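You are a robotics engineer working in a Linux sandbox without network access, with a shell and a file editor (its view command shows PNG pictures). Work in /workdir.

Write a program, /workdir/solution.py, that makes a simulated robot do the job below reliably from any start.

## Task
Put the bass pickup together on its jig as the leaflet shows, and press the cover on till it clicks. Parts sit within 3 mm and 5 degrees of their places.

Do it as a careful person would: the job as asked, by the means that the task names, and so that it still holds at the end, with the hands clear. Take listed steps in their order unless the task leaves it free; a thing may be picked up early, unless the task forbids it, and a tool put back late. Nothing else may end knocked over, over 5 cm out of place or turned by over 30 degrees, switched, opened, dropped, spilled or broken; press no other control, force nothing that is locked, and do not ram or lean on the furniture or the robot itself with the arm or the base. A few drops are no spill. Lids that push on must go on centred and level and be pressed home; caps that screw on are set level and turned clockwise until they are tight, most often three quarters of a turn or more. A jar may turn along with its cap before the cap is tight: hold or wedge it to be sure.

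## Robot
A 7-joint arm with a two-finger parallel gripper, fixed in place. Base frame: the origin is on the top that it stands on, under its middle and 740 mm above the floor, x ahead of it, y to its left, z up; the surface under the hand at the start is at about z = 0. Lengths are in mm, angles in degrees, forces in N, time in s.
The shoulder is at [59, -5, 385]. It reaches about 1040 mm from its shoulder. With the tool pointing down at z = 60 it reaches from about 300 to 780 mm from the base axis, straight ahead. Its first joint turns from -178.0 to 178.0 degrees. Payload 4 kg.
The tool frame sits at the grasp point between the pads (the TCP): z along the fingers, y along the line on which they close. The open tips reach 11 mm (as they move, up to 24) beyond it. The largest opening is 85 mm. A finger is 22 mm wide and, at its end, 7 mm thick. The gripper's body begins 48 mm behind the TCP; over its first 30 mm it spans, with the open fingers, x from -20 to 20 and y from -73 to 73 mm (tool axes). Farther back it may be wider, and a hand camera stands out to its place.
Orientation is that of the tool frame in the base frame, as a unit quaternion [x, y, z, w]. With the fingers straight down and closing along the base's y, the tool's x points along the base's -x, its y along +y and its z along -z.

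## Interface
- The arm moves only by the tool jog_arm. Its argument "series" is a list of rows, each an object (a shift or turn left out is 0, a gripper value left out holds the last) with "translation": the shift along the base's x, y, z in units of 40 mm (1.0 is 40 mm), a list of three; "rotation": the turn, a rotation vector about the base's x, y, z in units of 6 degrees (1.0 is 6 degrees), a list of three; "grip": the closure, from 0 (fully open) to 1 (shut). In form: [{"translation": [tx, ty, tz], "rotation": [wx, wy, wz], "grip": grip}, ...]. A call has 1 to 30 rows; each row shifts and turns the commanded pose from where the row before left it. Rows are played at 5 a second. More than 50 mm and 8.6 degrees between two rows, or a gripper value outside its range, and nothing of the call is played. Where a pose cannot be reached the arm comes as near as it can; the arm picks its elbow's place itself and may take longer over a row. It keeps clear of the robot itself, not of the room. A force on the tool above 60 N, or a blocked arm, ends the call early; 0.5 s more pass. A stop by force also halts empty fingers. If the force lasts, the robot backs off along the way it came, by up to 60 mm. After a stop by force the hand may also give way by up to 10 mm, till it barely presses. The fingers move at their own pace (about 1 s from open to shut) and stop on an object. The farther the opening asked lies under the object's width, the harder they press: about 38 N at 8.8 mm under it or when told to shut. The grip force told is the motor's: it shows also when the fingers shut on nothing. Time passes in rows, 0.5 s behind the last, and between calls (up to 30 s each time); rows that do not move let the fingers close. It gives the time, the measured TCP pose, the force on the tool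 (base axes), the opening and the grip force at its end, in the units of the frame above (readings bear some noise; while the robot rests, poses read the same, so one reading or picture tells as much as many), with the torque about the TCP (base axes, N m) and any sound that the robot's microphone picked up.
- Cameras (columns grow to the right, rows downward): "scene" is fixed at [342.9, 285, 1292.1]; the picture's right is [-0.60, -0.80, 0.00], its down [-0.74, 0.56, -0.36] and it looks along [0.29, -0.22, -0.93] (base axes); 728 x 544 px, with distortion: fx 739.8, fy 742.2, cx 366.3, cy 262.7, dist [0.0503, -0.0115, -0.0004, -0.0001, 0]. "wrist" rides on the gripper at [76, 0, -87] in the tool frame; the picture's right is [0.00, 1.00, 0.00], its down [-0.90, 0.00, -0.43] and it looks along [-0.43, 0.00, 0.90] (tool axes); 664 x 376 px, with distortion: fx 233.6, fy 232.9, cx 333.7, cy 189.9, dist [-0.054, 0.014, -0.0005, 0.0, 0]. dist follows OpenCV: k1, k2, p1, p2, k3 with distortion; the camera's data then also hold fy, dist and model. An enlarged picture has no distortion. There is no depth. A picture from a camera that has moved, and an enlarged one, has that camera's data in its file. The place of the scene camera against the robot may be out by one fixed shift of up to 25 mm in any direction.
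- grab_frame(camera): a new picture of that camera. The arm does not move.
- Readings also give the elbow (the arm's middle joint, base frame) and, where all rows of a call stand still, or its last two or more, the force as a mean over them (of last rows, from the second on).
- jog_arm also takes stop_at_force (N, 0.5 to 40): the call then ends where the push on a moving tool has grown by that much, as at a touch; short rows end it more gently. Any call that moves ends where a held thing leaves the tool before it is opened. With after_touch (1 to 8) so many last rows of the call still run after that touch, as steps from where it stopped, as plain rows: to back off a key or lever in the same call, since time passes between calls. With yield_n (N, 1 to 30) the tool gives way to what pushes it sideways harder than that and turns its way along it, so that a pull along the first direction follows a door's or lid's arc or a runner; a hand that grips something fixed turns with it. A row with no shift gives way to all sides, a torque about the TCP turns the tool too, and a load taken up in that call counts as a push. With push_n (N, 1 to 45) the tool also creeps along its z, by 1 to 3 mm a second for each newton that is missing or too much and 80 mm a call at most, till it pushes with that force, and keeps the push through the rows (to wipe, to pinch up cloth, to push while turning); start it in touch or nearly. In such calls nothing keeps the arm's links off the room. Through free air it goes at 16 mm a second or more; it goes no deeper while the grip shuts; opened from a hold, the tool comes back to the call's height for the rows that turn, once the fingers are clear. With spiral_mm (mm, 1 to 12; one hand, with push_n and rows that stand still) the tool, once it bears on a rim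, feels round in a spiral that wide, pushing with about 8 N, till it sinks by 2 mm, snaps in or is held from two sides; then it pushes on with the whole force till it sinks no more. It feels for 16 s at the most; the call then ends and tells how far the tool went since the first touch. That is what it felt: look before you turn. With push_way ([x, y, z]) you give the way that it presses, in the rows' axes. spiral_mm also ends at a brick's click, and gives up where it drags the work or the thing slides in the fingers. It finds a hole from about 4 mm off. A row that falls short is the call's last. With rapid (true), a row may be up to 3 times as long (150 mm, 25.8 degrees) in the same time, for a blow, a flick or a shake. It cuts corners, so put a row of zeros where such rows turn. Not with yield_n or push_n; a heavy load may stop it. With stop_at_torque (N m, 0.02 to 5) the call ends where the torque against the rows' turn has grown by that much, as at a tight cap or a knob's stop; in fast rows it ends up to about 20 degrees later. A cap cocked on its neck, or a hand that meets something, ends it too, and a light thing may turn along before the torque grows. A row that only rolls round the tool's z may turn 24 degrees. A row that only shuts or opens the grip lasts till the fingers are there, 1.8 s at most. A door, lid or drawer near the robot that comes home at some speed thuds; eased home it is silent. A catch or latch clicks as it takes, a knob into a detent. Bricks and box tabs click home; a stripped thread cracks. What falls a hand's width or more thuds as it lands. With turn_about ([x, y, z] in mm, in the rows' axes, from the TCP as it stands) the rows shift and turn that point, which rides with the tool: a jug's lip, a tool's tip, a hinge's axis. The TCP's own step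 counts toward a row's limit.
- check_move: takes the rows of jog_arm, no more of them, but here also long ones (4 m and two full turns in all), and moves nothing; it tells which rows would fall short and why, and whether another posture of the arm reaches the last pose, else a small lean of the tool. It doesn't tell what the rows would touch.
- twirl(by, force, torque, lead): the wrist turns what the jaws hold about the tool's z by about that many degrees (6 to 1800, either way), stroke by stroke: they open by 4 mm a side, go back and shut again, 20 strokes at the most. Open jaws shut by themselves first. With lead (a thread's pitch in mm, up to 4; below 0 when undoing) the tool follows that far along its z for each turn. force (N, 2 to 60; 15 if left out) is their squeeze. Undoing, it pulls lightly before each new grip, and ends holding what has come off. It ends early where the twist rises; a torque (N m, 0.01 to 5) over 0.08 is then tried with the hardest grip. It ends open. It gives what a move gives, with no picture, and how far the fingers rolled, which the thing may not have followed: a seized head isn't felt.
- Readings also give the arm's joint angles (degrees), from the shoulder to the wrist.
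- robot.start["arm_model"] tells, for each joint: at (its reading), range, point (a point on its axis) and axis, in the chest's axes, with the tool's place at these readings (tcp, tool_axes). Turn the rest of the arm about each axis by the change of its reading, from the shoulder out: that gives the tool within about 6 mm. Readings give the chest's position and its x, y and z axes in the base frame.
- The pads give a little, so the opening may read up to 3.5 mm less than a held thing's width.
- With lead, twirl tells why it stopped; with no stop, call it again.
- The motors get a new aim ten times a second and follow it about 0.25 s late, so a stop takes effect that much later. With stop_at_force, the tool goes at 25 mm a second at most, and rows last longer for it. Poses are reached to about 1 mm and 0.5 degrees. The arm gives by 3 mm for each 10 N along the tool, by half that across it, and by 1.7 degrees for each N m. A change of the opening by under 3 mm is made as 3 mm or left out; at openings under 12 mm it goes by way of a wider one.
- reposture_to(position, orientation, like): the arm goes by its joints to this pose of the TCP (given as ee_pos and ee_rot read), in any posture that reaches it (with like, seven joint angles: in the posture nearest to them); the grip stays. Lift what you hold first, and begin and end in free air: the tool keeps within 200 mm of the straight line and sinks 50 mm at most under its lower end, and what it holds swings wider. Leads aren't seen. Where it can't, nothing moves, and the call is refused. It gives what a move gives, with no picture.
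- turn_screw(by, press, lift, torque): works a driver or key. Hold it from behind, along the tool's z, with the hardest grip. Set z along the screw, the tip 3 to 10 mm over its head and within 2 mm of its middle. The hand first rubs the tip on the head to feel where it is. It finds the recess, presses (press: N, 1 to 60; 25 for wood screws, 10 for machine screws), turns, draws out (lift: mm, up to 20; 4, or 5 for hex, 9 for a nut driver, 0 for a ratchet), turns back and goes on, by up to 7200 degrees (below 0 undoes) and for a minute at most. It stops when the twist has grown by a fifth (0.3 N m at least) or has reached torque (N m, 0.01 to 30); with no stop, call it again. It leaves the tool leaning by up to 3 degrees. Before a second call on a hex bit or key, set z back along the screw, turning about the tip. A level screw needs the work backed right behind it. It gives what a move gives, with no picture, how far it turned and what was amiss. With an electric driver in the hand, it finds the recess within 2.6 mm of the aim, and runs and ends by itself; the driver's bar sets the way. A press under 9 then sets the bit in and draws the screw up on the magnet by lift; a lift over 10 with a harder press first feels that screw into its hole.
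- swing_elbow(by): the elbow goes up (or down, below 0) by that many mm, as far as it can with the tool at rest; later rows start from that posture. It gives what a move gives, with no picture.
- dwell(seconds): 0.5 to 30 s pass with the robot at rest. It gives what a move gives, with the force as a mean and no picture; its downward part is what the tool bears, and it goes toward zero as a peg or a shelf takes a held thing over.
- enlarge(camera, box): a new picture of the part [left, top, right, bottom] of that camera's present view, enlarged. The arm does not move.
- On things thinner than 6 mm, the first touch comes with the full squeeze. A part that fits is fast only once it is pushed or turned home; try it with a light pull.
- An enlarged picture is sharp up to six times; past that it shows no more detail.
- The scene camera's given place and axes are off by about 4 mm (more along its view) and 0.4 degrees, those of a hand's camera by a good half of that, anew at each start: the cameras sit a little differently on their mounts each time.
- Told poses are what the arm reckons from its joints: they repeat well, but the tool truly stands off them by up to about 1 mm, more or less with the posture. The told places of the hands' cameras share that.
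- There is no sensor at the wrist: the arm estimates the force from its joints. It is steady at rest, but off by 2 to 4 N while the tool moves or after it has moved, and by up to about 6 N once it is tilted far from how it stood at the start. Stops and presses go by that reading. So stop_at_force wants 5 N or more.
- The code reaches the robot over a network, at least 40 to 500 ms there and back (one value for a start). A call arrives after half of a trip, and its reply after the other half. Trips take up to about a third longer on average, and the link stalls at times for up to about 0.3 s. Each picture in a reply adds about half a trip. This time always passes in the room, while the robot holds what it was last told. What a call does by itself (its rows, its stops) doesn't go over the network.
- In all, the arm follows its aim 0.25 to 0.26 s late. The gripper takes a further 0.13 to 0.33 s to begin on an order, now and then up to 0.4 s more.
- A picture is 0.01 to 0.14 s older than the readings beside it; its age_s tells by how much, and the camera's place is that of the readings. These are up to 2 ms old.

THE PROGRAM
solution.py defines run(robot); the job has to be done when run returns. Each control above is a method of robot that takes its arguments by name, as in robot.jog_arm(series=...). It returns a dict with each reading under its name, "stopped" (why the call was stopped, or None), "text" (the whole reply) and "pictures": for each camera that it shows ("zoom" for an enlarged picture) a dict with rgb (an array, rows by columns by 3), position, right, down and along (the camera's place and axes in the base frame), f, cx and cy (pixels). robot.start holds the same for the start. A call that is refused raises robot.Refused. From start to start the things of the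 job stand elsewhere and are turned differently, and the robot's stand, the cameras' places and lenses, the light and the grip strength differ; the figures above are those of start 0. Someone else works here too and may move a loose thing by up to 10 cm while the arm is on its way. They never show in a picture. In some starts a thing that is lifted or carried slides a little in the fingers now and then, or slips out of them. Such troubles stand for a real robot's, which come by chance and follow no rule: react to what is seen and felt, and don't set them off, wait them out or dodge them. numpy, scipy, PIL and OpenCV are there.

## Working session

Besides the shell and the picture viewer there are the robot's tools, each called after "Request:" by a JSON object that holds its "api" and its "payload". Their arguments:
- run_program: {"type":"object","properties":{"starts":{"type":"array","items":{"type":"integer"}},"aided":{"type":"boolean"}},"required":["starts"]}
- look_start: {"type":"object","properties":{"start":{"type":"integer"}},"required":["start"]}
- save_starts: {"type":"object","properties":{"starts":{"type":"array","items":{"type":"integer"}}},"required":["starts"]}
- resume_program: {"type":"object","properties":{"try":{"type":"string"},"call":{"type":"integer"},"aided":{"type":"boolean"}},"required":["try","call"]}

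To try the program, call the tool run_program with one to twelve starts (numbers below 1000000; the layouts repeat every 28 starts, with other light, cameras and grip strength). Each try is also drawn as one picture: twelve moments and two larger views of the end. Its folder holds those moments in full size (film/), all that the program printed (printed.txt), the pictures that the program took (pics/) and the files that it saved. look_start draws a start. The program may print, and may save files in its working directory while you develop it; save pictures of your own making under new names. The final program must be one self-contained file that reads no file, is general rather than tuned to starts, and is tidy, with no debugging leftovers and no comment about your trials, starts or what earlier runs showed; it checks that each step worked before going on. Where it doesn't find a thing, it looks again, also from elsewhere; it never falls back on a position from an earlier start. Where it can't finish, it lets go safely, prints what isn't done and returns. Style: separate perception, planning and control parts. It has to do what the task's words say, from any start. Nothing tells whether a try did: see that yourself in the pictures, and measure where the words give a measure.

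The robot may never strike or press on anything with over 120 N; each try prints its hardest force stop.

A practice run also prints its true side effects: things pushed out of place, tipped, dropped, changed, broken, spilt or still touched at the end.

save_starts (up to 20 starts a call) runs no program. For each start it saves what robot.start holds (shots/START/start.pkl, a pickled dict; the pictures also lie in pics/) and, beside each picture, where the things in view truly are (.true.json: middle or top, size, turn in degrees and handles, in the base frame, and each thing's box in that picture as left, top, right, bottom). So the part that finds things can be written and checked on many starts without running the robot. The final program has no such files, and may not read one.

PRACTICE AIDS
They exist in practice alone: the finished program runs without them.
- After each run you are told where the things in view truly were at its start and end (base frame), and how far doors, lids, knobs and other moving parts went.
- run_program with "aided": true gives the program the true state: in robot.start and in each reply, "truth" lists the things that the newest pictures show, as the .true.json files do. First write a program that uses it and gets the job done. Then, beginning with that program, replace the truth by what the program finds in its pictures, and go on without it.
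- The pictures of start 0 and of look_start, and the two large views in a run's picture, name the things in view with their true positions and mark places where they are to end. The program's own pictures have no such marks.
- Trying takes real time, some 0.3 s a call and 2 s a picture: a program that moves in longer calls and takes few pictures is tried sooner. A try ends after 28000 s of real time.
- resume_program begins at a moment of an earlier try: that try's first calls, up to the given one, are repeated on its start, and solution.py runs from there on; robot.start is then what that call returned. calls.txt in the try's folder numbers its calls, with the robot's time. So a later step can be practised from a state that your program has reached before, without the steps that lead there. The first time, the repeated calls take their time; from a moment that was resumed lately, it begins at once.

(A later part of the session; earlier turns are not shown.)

```bash
cd /workdir && cut -c5-140 runs/024_start2/log.txt
```

```text
   0 choose ferrite bar grip 0 end 0 cost 2.9 open 22 polar [767.   2.  42.   4.  -0.  10.]
 126 look_again ferrite bar [834.7  25.2  14. ] y6 t0.0 m0.98 | e[-0.3 -0.8  0. ] y-0 t0 [14.0, 22.0] mv 0.4
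 136 feel -0.5 off [-0.5 -0.2] F [0.2, -0.7, 2.0]
 138 shut gap 9.9 force 31.5
 145 look_at_hold m0.68 d[-0.1  0.   0. ] r[-0.  0.  0.] | exy [-0.7  0.7] foot 35.9 vs [36.0, 44.0] t0
 145 TRY 0 0
 155 lower 1.3 at [-0.64 -1.01  3.28] r[-0.2 -0.  -0. ]
 157 wipe want [0.  3.8 0. ] went [ 0.4  0.3 -0.1] F [-1.3, -3.8, 9.9]
 159 lower 0.8 at [ 0.22 -0.48  2.8 ] r[-0.6 -0.1 -0. ]
 162 wipe want [ 4.2 -0.  -0. ] went [ 1.  -0.4 -0.1] F [-10.2, -1.0, 13.8]
 162 PUT True [28.7  0.6 -2.1]
 165 look_at_hold m0.53 d[-0.3 -0.  -0. ] r[-0.  0.  0.] | exy [-1.1  0.2] foot 35.5 vs [35.0, 46.0] t4
 165 TRY 0 1.0
 175 lower -0.4 at [-0.66 -0.24  1.52] r[-0.2  0.1  0.3]
 177 wipe want [ 0.   3.8 -0. ] went [0.7 0.7 0.1] F [-1.9, -2.2, 4.7]
 178 lower -0.3 at [-0.    0.38  1.63] r[-0.6 -0.   0.2]
 182 wipe want [ 4.2 -0.   0. ] went [ 1.1  0.1 -0.1] F [-9.1, -2.9, 9.5]
 182 PUT True [28.4  0.6 -2.1]
 185 look_at_hold m0.47 d[-0. -0. -0.] r[-0.  0.  0.] | exy [-1.4  0.5] foot 36.0 vs [35.0, 46.0] t3
 185 TRY -0.8 -0.8
 191 lower 1.4 at [-2.53 -1.66  3.27] r[ 0.3  0.4 -0.2]
 193 wipe want [ 0.   3.8 -0. ] went [ 0.7  0.8 -0.4] F [-2.1, -2.7, 9.3]
 195 lower -0.1 at [-1.21 -0.58  1.8 ] r[-0.4  0.2 -0. ]
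 198 wipe want [ 4.2 -0.  -0. ] went [ 2.  -0.1 -0.6] F [-6.9, -1.2, 9.3]
 198 PUT True [28.5  0.2 -1.8]
 215 inspect m0.82 [ 0.68 -0.44  0.02] r[ 0.  -0.  -0.2]
 215 check True pla[20, 37] bar[22, 30]
 215 choose ferrite bar grip 0 end 0 cost 4.1 open 22 polar [770.   5.  41.   2.   1.  14.]
 229 look_again ferrite bar [830.4  64.9  13.4] y6 t0.0 m0.95 | e[-0.6 -1.1 -0.6] y-0 t0 [14.0, 22.0] mv 2.1
 242 feel -1.2 off [0.2 0. ] F [-0.8, -0.9, 1.3]
 245 shut gap 9.9 force 31.6
 252 look_at_hold m0.92 d[0.1 0.  0. ] r[-0.  0.  0.] | exy [-0.8  1.1] foot 35.7 vs [36.0, 45.0] t0
 252 TRY 0 0
 266 lower -0.8 at [-0.92  1.55  2.55] r[ 0.2 -0.3 -0.1]
 268 wipe want [ 0.  -3.8  0. ] went [ 0.5 -1.   0. ] F [-0.6, 2.8, 9.0]
 269 lower -0.9 at [-0.52  0.66  2.44] r[ 0.5 -0.1  0. ]
 272 wipe want [ 4.2  0.  -0. ] went [ 0.7  0.  -0.2] F [-7.7, 4.1, 10.2]
 272 PUT True [27.7 -1.1 -0.7]
 276 look_at_hold m0.51 d[-0. -0.  0.] r[-0.  0.  0.] | exy [-1.5  0.3] foot 36.7 vs [37.0, 46.0] t1
 276 TRY 0 -1.0
 282 lower -0.8 at [-1.01 -0.19  2.53] r[-0.2  0.  -0.1]
 284 wipe want [-0.  -3.8  0. ] went [ 1.1 -0.8  0.1] F [-1.6, 3.2, 4.6]
 285 lower -0.8 at [ 0.15 -0.88  2.53] r[ 0.  -0.1  0.2]
 288 wipe want [ 4.2 -0.  -0. ] went [ 0.5  0.1 -0.1] F [-5.3, 4.5, 6.3]
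 288 PUT True [27.7 -0.7 -0.6]
 292 look_at_hold m0.43 d[0. 0. 0.] r[-0.  0.  0.] | exy [-1.7 -0.1] foot 35.9 vs [36.0, 45.0] t1
 292 TRY 0.8 0.8
 298 lower -0.3 at [-0.46  1.54  3.01] r[ 0.   0.2 -0.2]
 299 wipe want [-0.  -3.8  0. ] went [ 0.6 -1.9 -0.6] F [-1.3, 1.0, 3.4]
 301 lower -1.0 at [ 0.35 -0.45  2.31] r[ 0.   0.2 -0.2]
 304 wipe want [ 4.2 -0.  -0. ] went [ 0.7  0.1 -0.4] F [-6.7, 3.5, 8.3]
 304 PUT True [27.8 -0.8 -0.9]
 321 inspect m0.82 [ 0.14 -0.02 -0.07] r[-0.  -0.  -0.8]
 321 check True pla[20, 37] bar[22, 30] bar[22, 30]
```

```bash
cd /workdir; ls; ls dev dev/src; wc -l dev/src/*.py; cat dev/sol_wrap.py; cat dev/wrap.py
```

```text
dev
pics
runs
shots
solution.py
start0
v
dev:
__pycache__
build.py
calls.py
col.py
ed.py
exp_bar.py
exp_grip.py
fing.py
geo.pkl
geo.py
jigcal.py
lib0.py
mont.py
padfit.py
rect.py
rp.py
show.py
sol.py
sol_wrap.py
src
src_v1
src_v2
t1.py
t2.py
t3.py
t4.py
t_det.py
wrap.py

dev/src:
00_head.py
10_geometry.py
20_models.py
30_vision.py
35_detect.py
40_eyes.py
50_planning.py
60_control.py
70_bench.py
80_job.py
   13 dev/src/00_head.py
   95 dev/src/10_geometry.py
  303 dev/src/20_models.py
  219 dev/src/30_vision.py
  262 dev/src/35_detect.py
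   61 dev/src/40_eyes.py
  274 dev/src/50_planning.py
  121 dev/src/60_control.py
  210 dev/src/70_bench.py
  285 dev/src/80_job.py
 1843 total
import sys; sys.path.insert(0,'/workdir/dev')
import wrap
def run(robot): wrap.main(robot)
"""Development wrapper: records all calls, logs fits and errors against the truth."""
import sys,pickle,time,traceback,os,glob
sys.path.insert(0,'/workdir/dev')
import numpy as np, sol
from sol import *
np.set_printoptions(suppress=True,precision=2,linewidth=220)
N={'pickup base plate':PLATE,'ferrite bar':BAR,'pole piece':POLE,'wound coil':COIL,'pickup cover':COVER,'drilled block':BLOCK,'parts rest':REST,'leaflet':LEAFLET}
SH={s.name:s for s in(JIG,PLATE,BAR,COIL,POLE,COVER,REST,BLOCK,LEAFLET,BAR_ON_EDGE,LYING_POLE)}
class Rec:
    def __init__(s,robot):
        s.r=robot; s.start=robot.start; s.Refused=robot.Refused; s.calls=[]; s.truth=robot.start.get('truth'); s.f=open('log.txt','w'); s.clock=0; s.fits=[]; s.states={}; s.drop=None
    def __getattr__(s,name):
        def call(**k):
            try: r=getattr(s.r,name)(**k)
            except s.Refused as e:
                s.calls.append((name,k,e.args)); s.log('REFUSED',name,e); raise
            s.calls.append((name,k,r)); s.clock=r.get('clock',s.clock)
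            if r.get('truth'): s.truth=r['truth']
            t=r.get('text','')
            if name not in('check_move','swing_elbow') and not ('changed by' in (r.get('stopped') or '') and k.get('stop_at_force')==8 and 'heard' not in t) and (r.get('stopped') or 'out of reach' in t or 'heard' in t): s.log('EVENT',name,str(r.get('stopped'))[:50],'|',r.get('ee_pos'),' ; '.join(l for l in t.split('\n') if l.startswith('heard') or 'out of reach' in l)[:100])
            return r
        return call
    def log(s,*a): print('%3d %4.0f'%(len(s.calls),s.clock),*a,file=s.f,flush=True)
    def save(s): pickle.dump((s.start,s.calls),open('rec.pkl','wb')); pickle.dump(s.fits,open('fits.pkl','wb')); pickle.dump(s.states,open('states.pkl','wb'))
def near(t,truth):
    c=[k for k in truth or [] if N.get(k['name']) is t.kind and t.shape is not LEAFLET]
    return min(c,key=lambda k:np.linalg.norm(t.middle-k['centre'])) if c else None
def desc(t,truth=None):
    o='%s %s y%.0f t%.1f m%.2f'%(t.shape.name,t.pose[:3,3].round(1),yaw_of(t.pose),tilt_of(t.pose),t.match); k=near(t,truth)
    if k: o+=' | e%s y%.0f t%d %s'%((t.middle-k['centre']).round(1),wrap(yaw_of(t.pose)-k['yaw'],180),k['tilt'],k['foot_top_z'])
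    return o
def trace(rec,owner,name,fmt,pre=None):
    f=getattr(owner,name); f=getattr(f,'orig',f)
    def g(*a,**k):
        if pre: pre(*a,**k)
        r=f(*a,**k); m=fmt(r,*a,**k)
        if m: rec.log(name,m)
        return r
    g.orig=f; setattr(owner,name,g)
def rel(p): return '%s r%s'%(p[:3,3].round(2),turn_vector(p[:3,:3]).round(1))
def pack(ts): return [(t.shape.name,t.pose.copy(),t.match) for t in ts]
def unpack(ts): return [Thing(SH[n],p.copy(),m) for n,p,m in ts]
def state(b): return dict(built=pack(b.built),fixtures=pack(b.fixtures),loose=pack(b.loose),ghosts=pack(b.ghosts),mat=b.mat,mount=b.eyes.mount,n=b.soundings)
def restore(b,s):
    for k in('built','fixtures','loose','ghosts'): setattr(b,k,unpack(s[k]))
    b.mat=s['mat']; b.eyes.mount=s['mount']; b.soundings=s.get('n',1)
def instrument(rec):
    def snap(b,tag): rec.states[len(rec.calls)]=dict(state(b),tag=tag)
    short=lambda ts:' '.join('%s(%d,%d,%d t%d m%.2f)'%(t.shape.name[:4],*t.pose[:3,3],tilt_of(t.pose),t.match) for t in ts)
    trace(rec,Eyes,'calibrate',lambda r,e: 'match %.2f %s'%(r,rel(inverse(e.told_mount)@e.mount))+(np.save('mount.npy',e.mount) or ''))
    trace(rec,Bench,'survey',lambda r,b,*a,**k: 'mat %d '%len(b.mat)+short(b.things))
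    trace(rec,Bench,'_find_parts',lambda *a:None,lambda b,*a: snap(b,('find',a[1],a[2],len(a[0]))))
    trace(rec,Bench,'look_again',lambda r,b,p,*a: 'GONE '+desc(p,rec.truth) if r is None else desc(r,rec.truth)+' mv %.1f'%distance(r.pose,p.pose))
    trace(rec,Job,'choose',lambda r,j,s,*a: '%s grip %d end %s cost %.1f open %d polar %s'%(r.part.shape.name,GRIPS[r.part.shape].index(r.grip),r.end,r.cost,r.opening,polar(r.tool()).round()))
    trace(rec,Arm,'shut',lambda r,a: 'gap %.1f force %s'%(a.gap,a.reply['finger_force']))
    trace(rec,Arm,'feel',lambda r,a,g,*x,**k: None if any(f.name=='lower' for f in traceback.extract_stack()) else '%.1f off %s F %s'%(r,(a.tool[:3,3]-g[:3,3]).round(1)[:2],a.reply['wrist_force']))
    trace(rec,Arm,'wipe',lambda r,a,sh,d: 'want %s went %s F %s'%(sh.round(1),(a.tool[:3,3]-rec.p0).round(1),a.reply['wrist_force']),lambda a,*x: setattr(rec,'p0',a.tool[:3,3].copy()))
    trace(rec,Job,'lower',lambda r,j,s: '%.1f at %s'%(r,rel(inverse(j.seat(s))@j.arm.tool@j.held.pose@spin((0,0,-j.grasp.end)))))
    trace(rec,Arm,'press',lambda r,a,*x,**k: '%s z %.1f F %s'%(a.heard_click,a.tool[2,3],a.reply['wrist_force']))
    trace(rec,Job,'park',lambda r,j: '%s'%polar(j.arm.tool).round())
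    def ff(r,things,views,*a,**k):
        if len(views)<=3 and views[0].focal>240 and hasattr(views[0],'tool') and things[0].shape.name!='pads':
            rec.fits.append((len(rec.calls),[(t.shape.name,r[0]@t.pose) for t in things],r[1]))
    trace(rec,sol,'fit_motion',ff)
    trace(rec,Job,'install',lambda r,j,s: None,lambda j,s: (snap(j.bench,'install'),rec.log('=====',s.title)))
    work=lambda j:' '.join('%s%s'%(k['name'].split()[-1][:3],[int(v) for v in k['foot_top_z']]) for k in rec.truth or [] if np.hypot(*(j.bench.jig.pose[:2,3]-k['centre'][:2]))<45)
    trace(rec,Job,'inspect',lambda r,j,s: 'm%.2f %s'%(r.match,rel(inverse(j.seat(s))@r.pose)))
    trace(rec,Job,'check',lambda r,j,s,f: '%s '%r+work(j))
    trace(rec,Bench,'search',lambda r,b,p: '%s -> '%p.round()+'; '.join(desc(t,rec.truth) for t in b.loose if np.linalg.norm(t.middle-p)<110 and t.kind is rec.step.shape))
    trace(rec,Job,'fetch',lambda *a:None,lambda j,s: setattr(rec,'step',s))
    def inhand(r,j,s):
        m=Thing(s.shape,j.arm.tool@j.held.pose); k=near(m,rec.truth); d=j.held.pose@inverse(rec.before.pose)
        o='m%.2f d%s r%s'%(j.held.match,(j.held.middle-rec.before.middle).round(1),turn_vector(d[:3,:3]).round(1))
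        if k: o+=' | exy %s foot %.1f vs %s t%d'%(((m.middle-k['centre'])@j.arm.tool[:3,:3])[:2].round(1),m.bounds()[:,2].min(),k['foot_top_z'],k['tilt'])
        return o
    trace(rec,Job,'look_at_hold',inhand,lambda j,s: setattr(rec,'before',j.held))
class Enough(BaseException): pass
def inject(rec,drops):
    """Practice only: lets go of a part on its way. drops: step title -> list of (share of the way, extra shift)."""
    f=Job.set_in
    def g(j,step):
        todo=drops.get(step.title)
        if not todo: return f(j,step)
        d=todo.pop(0); a=j.arm
        goal=j.tool_over(step,step.entry+10)
        if np.isscalar(d):
            way=route(a.aim,goal,hand_load(a.gap)+j.held.solids,j.bench.solids(),9.0); n=max(int(len(way)*d),2)
            a.move(way[:n],15); step_=way[min(n,len(way)-1)][:3,3]-way[n-1][:3,3]; v=unit(step_)*12
        else:
            j.bench.go(pose(j.seat(step)[:3,:3]@np.array(d[:3],float))@goal@spin(d[3:] or (0,0,0)),j.held.solids); v=np.zeros(3)
        a.closure=max(0,1-(a.gap+14)/85.2); a.move([shifted(a.aim,v*3)],14); a.open_to(a.gap+5); a.closure=1.0; a.gap=0
        raise Trouble('DROPPED')
    Job.set_in=g
def main(robot,limit=99,resume=None,drops=None,until=None):
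    rec=Rec(robot); instrument(rec); n=[0]
    if drops: inject(rec,{k:list(v) for k,v in drops.items()})
    def pr(*a):
        print(*a); rec.log('PRINT',*a); n[0]+=1
        if n[0]>limit: raise Enough()
    sol.print=pr
    if resume:
        s=pickle.load(open(f'/workdir/runs/{resume[0]}/states.pkl','rb'))[resume[1]]; np.save('mount.npy',s['mount'])
        def assemble(j):
            restore(j.bench,s); j.to_do=j.to_do[len(j.bench.built)-1:until]
            while j.to_do: j.install(j.to_do[0]); j.to_do.pop(0)
        Job.assemble=assemble
    try: sol.run(rec)
    except Enough: pass
    except Exception: rec.log(traceback.format_exc()[-900:]); print('CRASH')
    rec.save()
```

```bash
cd /workdir; cp dev/sol_wrap.py solution.py; python3 dev/build.py; cat dev/src/00_head.py dev/src/10_geometry.py dev/src/20_models.py
```

```text
"""Puts a bass pickup together on its jig: plate, two bars, coil, four pole pieces, cover.

The file has these parts: geometry, models of the parts and the hand, perception (finds and
measures things in pictures), planning (grasps and paths), control (moves the arm) and the job.
"""

import contextlib
import itertools
from dataclasses import dataclass

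import cv2
import numpy as np
from scipy.spatial.transform import Rotation


# ======================================================================================
# Geometry: poses are 4 x 4 matrices, lengths are mm, angles are degrees
# ======================================================================================

EX, EY, EZ = np.eye(3)


def turn(vector):
    """Rotation matrix of a rotation vector."""
    return cv2.Rodrigues(np.radians(np.asarray(vector, float)))[0]


def turn_vector(matrix):
    return Rotation.from_matrix(matrix).as_rotvec(degrees=True)


def pose(position=(0, 0, 0), rotation=None):
    result = np.eye(4)
    result[:3, 3] = position
    if rotation is not None:
        result[:3, :3] = rotation
    return result


def flat_pose(x, y, z=0.0, yaw=0.0):
    return pose((x, y, z), turn((0, 0, yaw)))


def spin(vector):
    return pose(rotation=turn(vector))


def shifted(frame, offset):
    """The pose moved along the base axes."""
    return pose(offset) @ frame


def raised(frame, height):
    return shifted(frame, height * EZ)


def inverse(frame):
    return pose(-frame[:3, :3].T @ frame[:3, 3], frame[:3, :3].T)


def apply(frame, points):
    return np.asarray(points, float) @ frame[:3, :3].T + frame[:3, 3]


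def unit(vectors):
    return vectors / np.maximum(np.linalg.norm(vectors, axis=-1, keepdims=True), 1e-9)


def dot(a, b):
    return np.einsum("...i,...i->...", a, b)


def wrap(angle, period=360.0):
    return (angle + period / 2) % period - period / 2


def heading(vector):
    return float(np.degrees(np.arctan2(vector[1], vector[0])))


def yaw_of(frame):
    return heading(frame[:3, 0])


def tilt_of(frame):
    return float(np.degrees(np.arccos(np.clip(frame[2, 2], -1, 1))))


def distance(a, b):
    return float(np.linalg.norm(a[:3, 3] - b[:3, 3]))


def angle_between(a, b):
    return float(np.linalg.norm(turn_vector(a[:3, :3] @ b[:3, :3].T)))


def levelled(frame, z=None):
    x, y, height = frame[:3, 3]
    return flat_pose(x, y, height if z is None else z, yaw_of(frame))


def box(x, y, z):
    """A box from its three spans; a single number stands for a span around zero."""
    return np.array([(-s, s) if np.isscalar(s) else sorted(s) for s in (x, y, z)], float).T


def corners(block):
    return np.array(list(itertools.product(*block.T)))


# ======================================================================================
# Models: a part's origin is the middle of its underside and its x runs along its length
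# ======================================================================================

JIG_TOP = 20.0
PIN_TOP = 8.0
PLATE_THICKNESS = 2.0
KEEPER_TOP, KEEPER_WIDTH = 6.0, 12.6
POST_TOP = 17.0
POCKET_OFFSET = 11.9
BAR_WIDTH, BAR_HEIGHT = 10.0, 8.0
COIL_WIDTH, COIL_HEIGHT = 32.0, 13.6
POLE_RADIUS, POLE_LENGTH = 4.0, 26.0
POLE_PLACES = (-28.5, -9.5, 9.5, 28.5)
COVER_WIDTH, COVER_HEIGHT = 43.0, 24.5
REST_TOP, RAIL_TOP = 8.0, 14.0
LEAFLET_SLOPE = 63.0


class Shape:
    """The edges of a thing, to look for in pictures, and the boxes that it fills.

    An edge point has a tangent, the normals of the two faces that meet there and the radius
    by which it is rounded. It shows where it is the outline, and a crease shows from all sides.
    """

    def __init__(self, name, size):
        self.name, self.size = name, np.array(size, float)
        self.blocks = []
        self.point, self.tangent, self.face_a, self.face_b = np.zeros((4, 0, 3))
        self.radius, self.crease, self.owner = np.zeros((3, 0))

    def add_block(self, x, y, z):
        self.blocks.append(box(x, y, z))

    def add_edge(self, points, tangent, face_a, face_b, radius=0.0, crease=False):
        """Adds points of an edge of the block that was added last."""
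        values = dict(point=points - radius * (face_a + face_b), tangent=tangent, face_a=face_a,
                      face_b=face_b, radius=radius, crease=crease, owner=len(self.blocks) - 1)
        for name, value in values.items():
            old = getattr(self, name)
            new = np.broadcast_to(value, (len(points),) + old.shape[1:])
            setattr(self, name, np.concatenate([old, new]))

    def add_rim(self, outline, z, face=1, radius=0.0, crease=False):
        points, normals = outline
        self.add_edge(points + z * EZ, np.cross(EZ, normals), face * EZ, normals, radius, crease)

    def add_slab(self, length, width, height, corner=0.0, radius=0.0, spacing=3.0):
        self.add_block(length / 2, width / 2, (0, height))
        outline = rectangle(length / 2, width / 2, corner, spacing)
        self.add_rim(outline, height, 1, radius)
        self.add_rim(outline, 0.0, -1, radius)

    def contour(self, eye):
        """The edge points as they are seen from a place, and which of them show."""
        sight = eye - self.point
        sees_a, sees_b = dot(self.face_a, sight) > 0, dot(self.face_b, sight) > 0
        outward = unit(np.cross(self.tangent, sight))
        outward *= np.sign(dot(outward, self.face_a + self.face_b))[:, None]
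        points = self.point + self.radius[:, None] * outward
        shows = (sees_a != sees_b) | (sees_a & sees_b & (self.crease > 0))
        for index, block in enumerate(self.blocks):
            shows &= (self.owner == index) | ~crosses(block, points, eye)
        return points, shows


def crosses(block, points, eye):
    """Whether the lines from the points to the eye pass through the block."""
    way = eye - points
    span = (block[:, None] - points) / np.where(np.abs(way) < 1e-9, 1e-9, way)
    enter, leave = span.min(0).max(1), span.max(0).min(1)
    return np.maximum(enter, 0.002) < np.minimum(leave, 1.0)


def rectangle(half_x, half_y, corner, spacing):
    """Points and outward normals round a rectangle with rounded corners."""
    points, normals = [], []
    for side in range(4):
        out, along = (half_x, half_y) if side % 2 == 0 else (half_y, half_x)
        reach = along - max(corner, 1.2)
        steps = np.linspace(-reach, reach, max(6, int(2 * reach / spacing)))
        arc = np.radians(np.linspace(0, 90, int(corner / 2) + 2)[1:-1])
        fan = np.c_[np.cos(arc), np.sin(arc), 0 * arc]
        quarter = turn((0, 0, 90 * side)).T
        points += [(out * EX + np.outer(steps, EY)) @ quarter,
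                   (fan * corner + (out - corner, along - corner, 0)) @ quarter]
        normals += [np.tile(EX, (len(steps), 1)) @ quarter, fan @ quarter]
    return np.vstack(points), np.vstack(normals)


def circle(x, radius, count, hole=True):
    arc = np.arange(count) * 2 * np.pi / count
    fan = np.c_[np.cos(arc), np.sin(arc), 0 * arc]
    return fan * radius + x * EX, -fan if hole else fan


def part_of(outline, keep):
    points, normals = outline
    chosen = keep(points)
    return points[chosen], normals[chosen]


def jig_shape():
    shape = Shape("jig", (170, 80, JIG_TOP))
    shape.add_slab(170.3, 80.4, JIG_TOP, corner=1.9, radius=2.1, spacing=4.0)
    shape.add_block(107, 12.1, (0, 3.4))
    tabs = part_of(rectangle(107, 12.1, 0, 3.0), lambda p: np.abs(p[:, 0]) > 88)
    shape.add_rim(tabs, 3.4, crease=True)
    for end in (-1, 1):
        shape.add_block((end * 90, end * 101), 5.5, (0, 8))
        shape.add_block((end * 54, end * 58), 2, (JIG_TOP, JIG_TOP + PIN_TOP))
    return shape


def plate_shape():
    shape = Shape("base plate", (126, 38, KEEPER_TOP))
    shape.add_block(63, 19, (0, PLATE_THICKNESS))
    ends = part_of(rectangle(63.1, 19, 5.3, 2.5), lambda p: np.abs(p[:, 0]) > 38)
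    shape.add_rim(ends, PLATE_THICKNESS, crease=True)
    for end in (-1, 1):
        shape.add_rim(circle(end * 56, 2.2, 12), PLATE_THICKNESS, crease=True)
    shape.add_block(36, KEEPER_WIDTH / 2, (PLATE_THICKNESS, KEEPER_TOP))
    shape.add_rim(rectangle(36.05, KEEPER_WIDTH / 2, 0, 3.0), KEEPER_TOP, crease=True)
    for side in (-1, 1):
        shape.add_block(36, (side * 17.5, side * 19), (PLATE_THICKNESS, 5))
        rail = np.outer(np.linspace(-33, 33, 16), EX) + (0, side * 19, 5)
        shape.add_edge(rail, EX, EZ, side * EY, crease=True)
        shape.add_block((side * 39, side * 42), 1.5, (PLATE_THICKNESS, POST_TOP))
    return shape


def bar_shape(name, width, height):
    shape = Shape(name, (56, width, height))
    shape.add_slab(56, width - 0.1, height, radius=0.4, spacing=2.0)
    for end, side in itertools.product((-1, 1), repeat=2):
        upright = np.outer(np.linspace(1.5, height - 1.5, 4), EZ) + (end * 28, side * (width / 2 - 0.05), 0)
        shape.add_edge(upright, EZ, end * EX, side * EY, 0.4)
    for end, face in itertools.product((-1, 1), repeat=2):
        across = np.outer(np.linspace(-0.38, 0.38, 8), width * EY) + (end * 28, 0, (1 + face) * height / 2)
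        shape.add_edge(across, EY, end * EX, face * EZ, 0.4, crease=True)
    return shape


def coil_shape():
    shape = Shape("coil", (91, COIL_WIDTH, COIL_HEIGHT))
    shape.add_slab(91.3, COIL_WIDTH - 0.1, COIL_HEIGHT, corner=8.9)
    for x in POLE_PLACES:
        shape.add_rim(circle(x, 4.12, 14), COIL_HEIGHT - 0.4, crease=True)
    for end in (-1, 1):
        shape.add_rim(circle(end * 40.6, 1.75, 8), COIL_HEIGHT - 0.4, crease=True)
    return shape


def pole_shape():
    shape = Shape("pole piece", (8, 8, POLE_LENGTH))
    shape.add_block(POLE_RADIUS, POLE_RADIUS, (0, POLE_LENGTH))
    shape.add_rim(circle(0, 3.2, 24, hole=False), POLE_LENGTH, crease=True)
    shape.add_rim(circle(0, POLE_RADIUS, 24, hole=False), 0.9, -1)
    for quarter in range(4):
        face_a, face_b, _ = turn((0, 0, 90 * quarter + 37)).T
        line = np.outer(np.linspace(3, 23, 12), EZ) + POLE_RADIUS * (face_a + face_b)
        shape.add_edge(line, EZ, face_a, face_b, POLE_RADIUS)
    return shape


def lying_pole_shape():
    """The bright part of a pole piece on its side; its flanks mirror what it lies on."""
    shape = Shape("fallen pole piece", (POLE_LENGTH, 8, 8))
    shape.add_block(POLE_LENGTH / 2, POLE_RADIUS, (0, 2 * POLE_RADIUS))
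    arc = np.radians(np.linspace(20, 160, 12))
    fan, axis = np.c_[0 * arc, np.cos(arc), np.sin(arc)], POLE_RADIUS * EZ
    for end in (-1, 1):
        shape.add_edge(axis + 3.8 * fan + end * 12.5 * EX, np.cross(EX, fan), end * EX, fan, crease=True)
    for quarter in range(4):
        _, face_a, face_b = turn((90 * quarter + 37, 0, 0)).T
        line = np.outer(np.linspace(-10, 10, 12), EX) + axis + 3.4 * (face_a + face_b)
        shape.add_edge(line, EX, face_a, face_b, 3.4)
    return shape


def cover_shape():
    shape = Shape("cover", (97, COVER_WIDTH, COVER_HEIGHT))
    shape.add_slab(97.1, COVER_WIDTH + 0.2, COVER_HEIGHT, corner=4.3, radius=1.3)
    for x in POLE_PLACES:
        shape.add_rim(circle(x, 4.5, 14), COVER_HEIGHT)
        shape.add_rim(circle(x, 4.5, 14), COVER_HEIGHT - 2.1, -1)
    return shape


def rest_shape():
    shape = Shape("parts rest", (140, 150, REST_TOP))
    shape.add_slab(140.3, 150.5, REST_TOP - 0.3, radius=0.8, spacing=6.0)
    for side in (-1, 1):
        shape.add_block((side * 12, side * 18), (-65, -5), (REST_TOP, RAIL_TOP))
        shape.add_block((side * 24, side * 32), (22, 58), (REST_TOP, 16))
    return shape


def drilled_block_shape():
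    shape = Shape("drilled block", (120, 40, 14))
    shape.add_slab(121, 40.5, 13.3, radius=0.8, spacing=4.0)
    for x in (-42, -14, 14, 42):
        shape.add_rim(circle(x, 4.3, 10), 13.3, crease=True)
    return shape


def leaflet_shape():
    """The printed sheet: x along its lower edge, y up the sheet, z out of it."""
    shape = Shape("leaflet", (420, 297, 0))
    shape.add_block(210, (0, 297), (-170, 0))
    points, normals = rectangle(210, 148.5, 0, 8.0)
    sides = part_of((points + 148.5 * EY, normals), lambda p: p[:, 1] < 150)
    shape.add_rim(sides, 0.0, crease=True)
    return shape


JIG, REST, BLOCK, LEAFLET = jig_shape(), rest_shape(), drilled_block_shape(), leaflet_shape()
PLATE, COIL, POLE, COVER = plate_shape(), coil_shape(), pole_shape(), cover_shape()
BAR = bar_shape("ferrite bar", BAR_WIDTH, BAR_HEIGHT)
BAR_ON_EDGE = bar_shape("ferrite bar on its edge", BAR_HEIGHT, BAR_WIDTH)
LYING_POLE = lying_pole_shape()
FALLEN = {BAR_ON_EDGE: BAR, LYING_POLE: POLE}


@dataclass(eq=False)
class Thing:
    shape: Shape
    pose: np.ndarray
    match: float = 0.0

    @property
    def kind(self):
        return FALLEN.get(self.shape, self.shape)

    @property
    def middle(self):
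        return apply(self.pose, self.shape.size[2] / 2 * EZ)

    @property
    def solids(self):
        return [(self.pose, block) for block in self.shape.blocks]

    def bounds(self, margin=0.0):
        length, width, height = self.shape.size
        return apply(self.pose, corners(box(length / 2 + margin, width / 2 + margin, (0, height))))


def solids_of(things):
    return [solid for thing in things for solid in thing.solids]


FULL_OPENING = 85.2
PAD_HALF_WIDTH, PAD_THICKNESS, PAD_LENGTH = 11.0, 6.6, 37.6


def tip_reach(gap):
    """How far the fingertips stand beyond the TCP; the fingers swing on a link."""
    return float(np.sqrt(57.5 ** 2 - (gap / 2 - 5.5) ** 2) - 33.0)


def pad_blocks(gap):
    tip = tip_reach(gap)
    return [box(PAD_HALF_WIDTH, (side * gap / 2, side * (gap / 2 + PAD_THICKNESS)),
                (tip - PAD_LENGTH, tip)) for side in (-1, 1)]


def pad_corners(gap):
    return np.vstack([corners(block) for block in pad_blocks(gap)])


def pads_shape(gap):
    """The edges of the open pads that the hand's camera sees: rubber on a light grey body."""
    shape, tip, near = Shape("pads", (0, 0, 0)), tip_reach(gap), PAD_HALF_WIDTH
    lengthwise = np.outer(np.linspace(tip - 34, tip - 7, 16), EZ)
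    for side in (-1, 1):
        rubber, body = side * (gap / 2 + 0.05) * EY, side * (gap / 2 + 1.57) * EY
        across = body + np.outer(np.linspace(0.8, 4.2, 8), side * EY)
        shape.add_edge(lengthwise + body + near * EX, EZ, EX, -EZ, crease=True)
        shape.add_edge(lengthwise + body + (near, side * 5.07, 0), EZ, EX, -EZ, crease=True)
        shape.add_edge(lengthwise + rubber - near * EX, EZ, EX, -EZ, crease=True)
        shape.add_edge(np.outer(np.linspace(-5, 5, 10), EX) + rubber + tip * EZ, EX, EX, -EZ, crease=True)
        shape.add_edge(across + (near, 0, tip), EY, EX, EZ, radius=5.0)
        shape.add_edge(across + (near, 0, tip - PAD_LENGTH), EY, EX, -EZ, crease=True)
    return shape


def finger_blocks(gap):
    """The pads, their backs, the links and the palm, in the tool frame."""
    tip, inner = tip_reach(gap), gap / 2
    blocks = pad_blocks(gap) + [box(20, 73, (-85, tip - 62))]
    for side in (-1, 1):
        blocks.append(box(9, (side * (inner + 6), side * (inner + 13)), (tip - 40, tip - 9)))
        blocks.append(box(19, (side * inner, side * (inner + 40)), (tip - 62, tip - 37)))
    return blocks


def hand_blocks(gap):
    """The fingers, the gripper's body, the camera and the wrist, in the tool frame."""
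    return finger_blocks(gap) + [box(42, 66, (-150, -75)), box((30, 104), 28, (-130, -64)),
                                 box(50, 50, (-360, -150)), box(92, 50, (-235, -145))]
```

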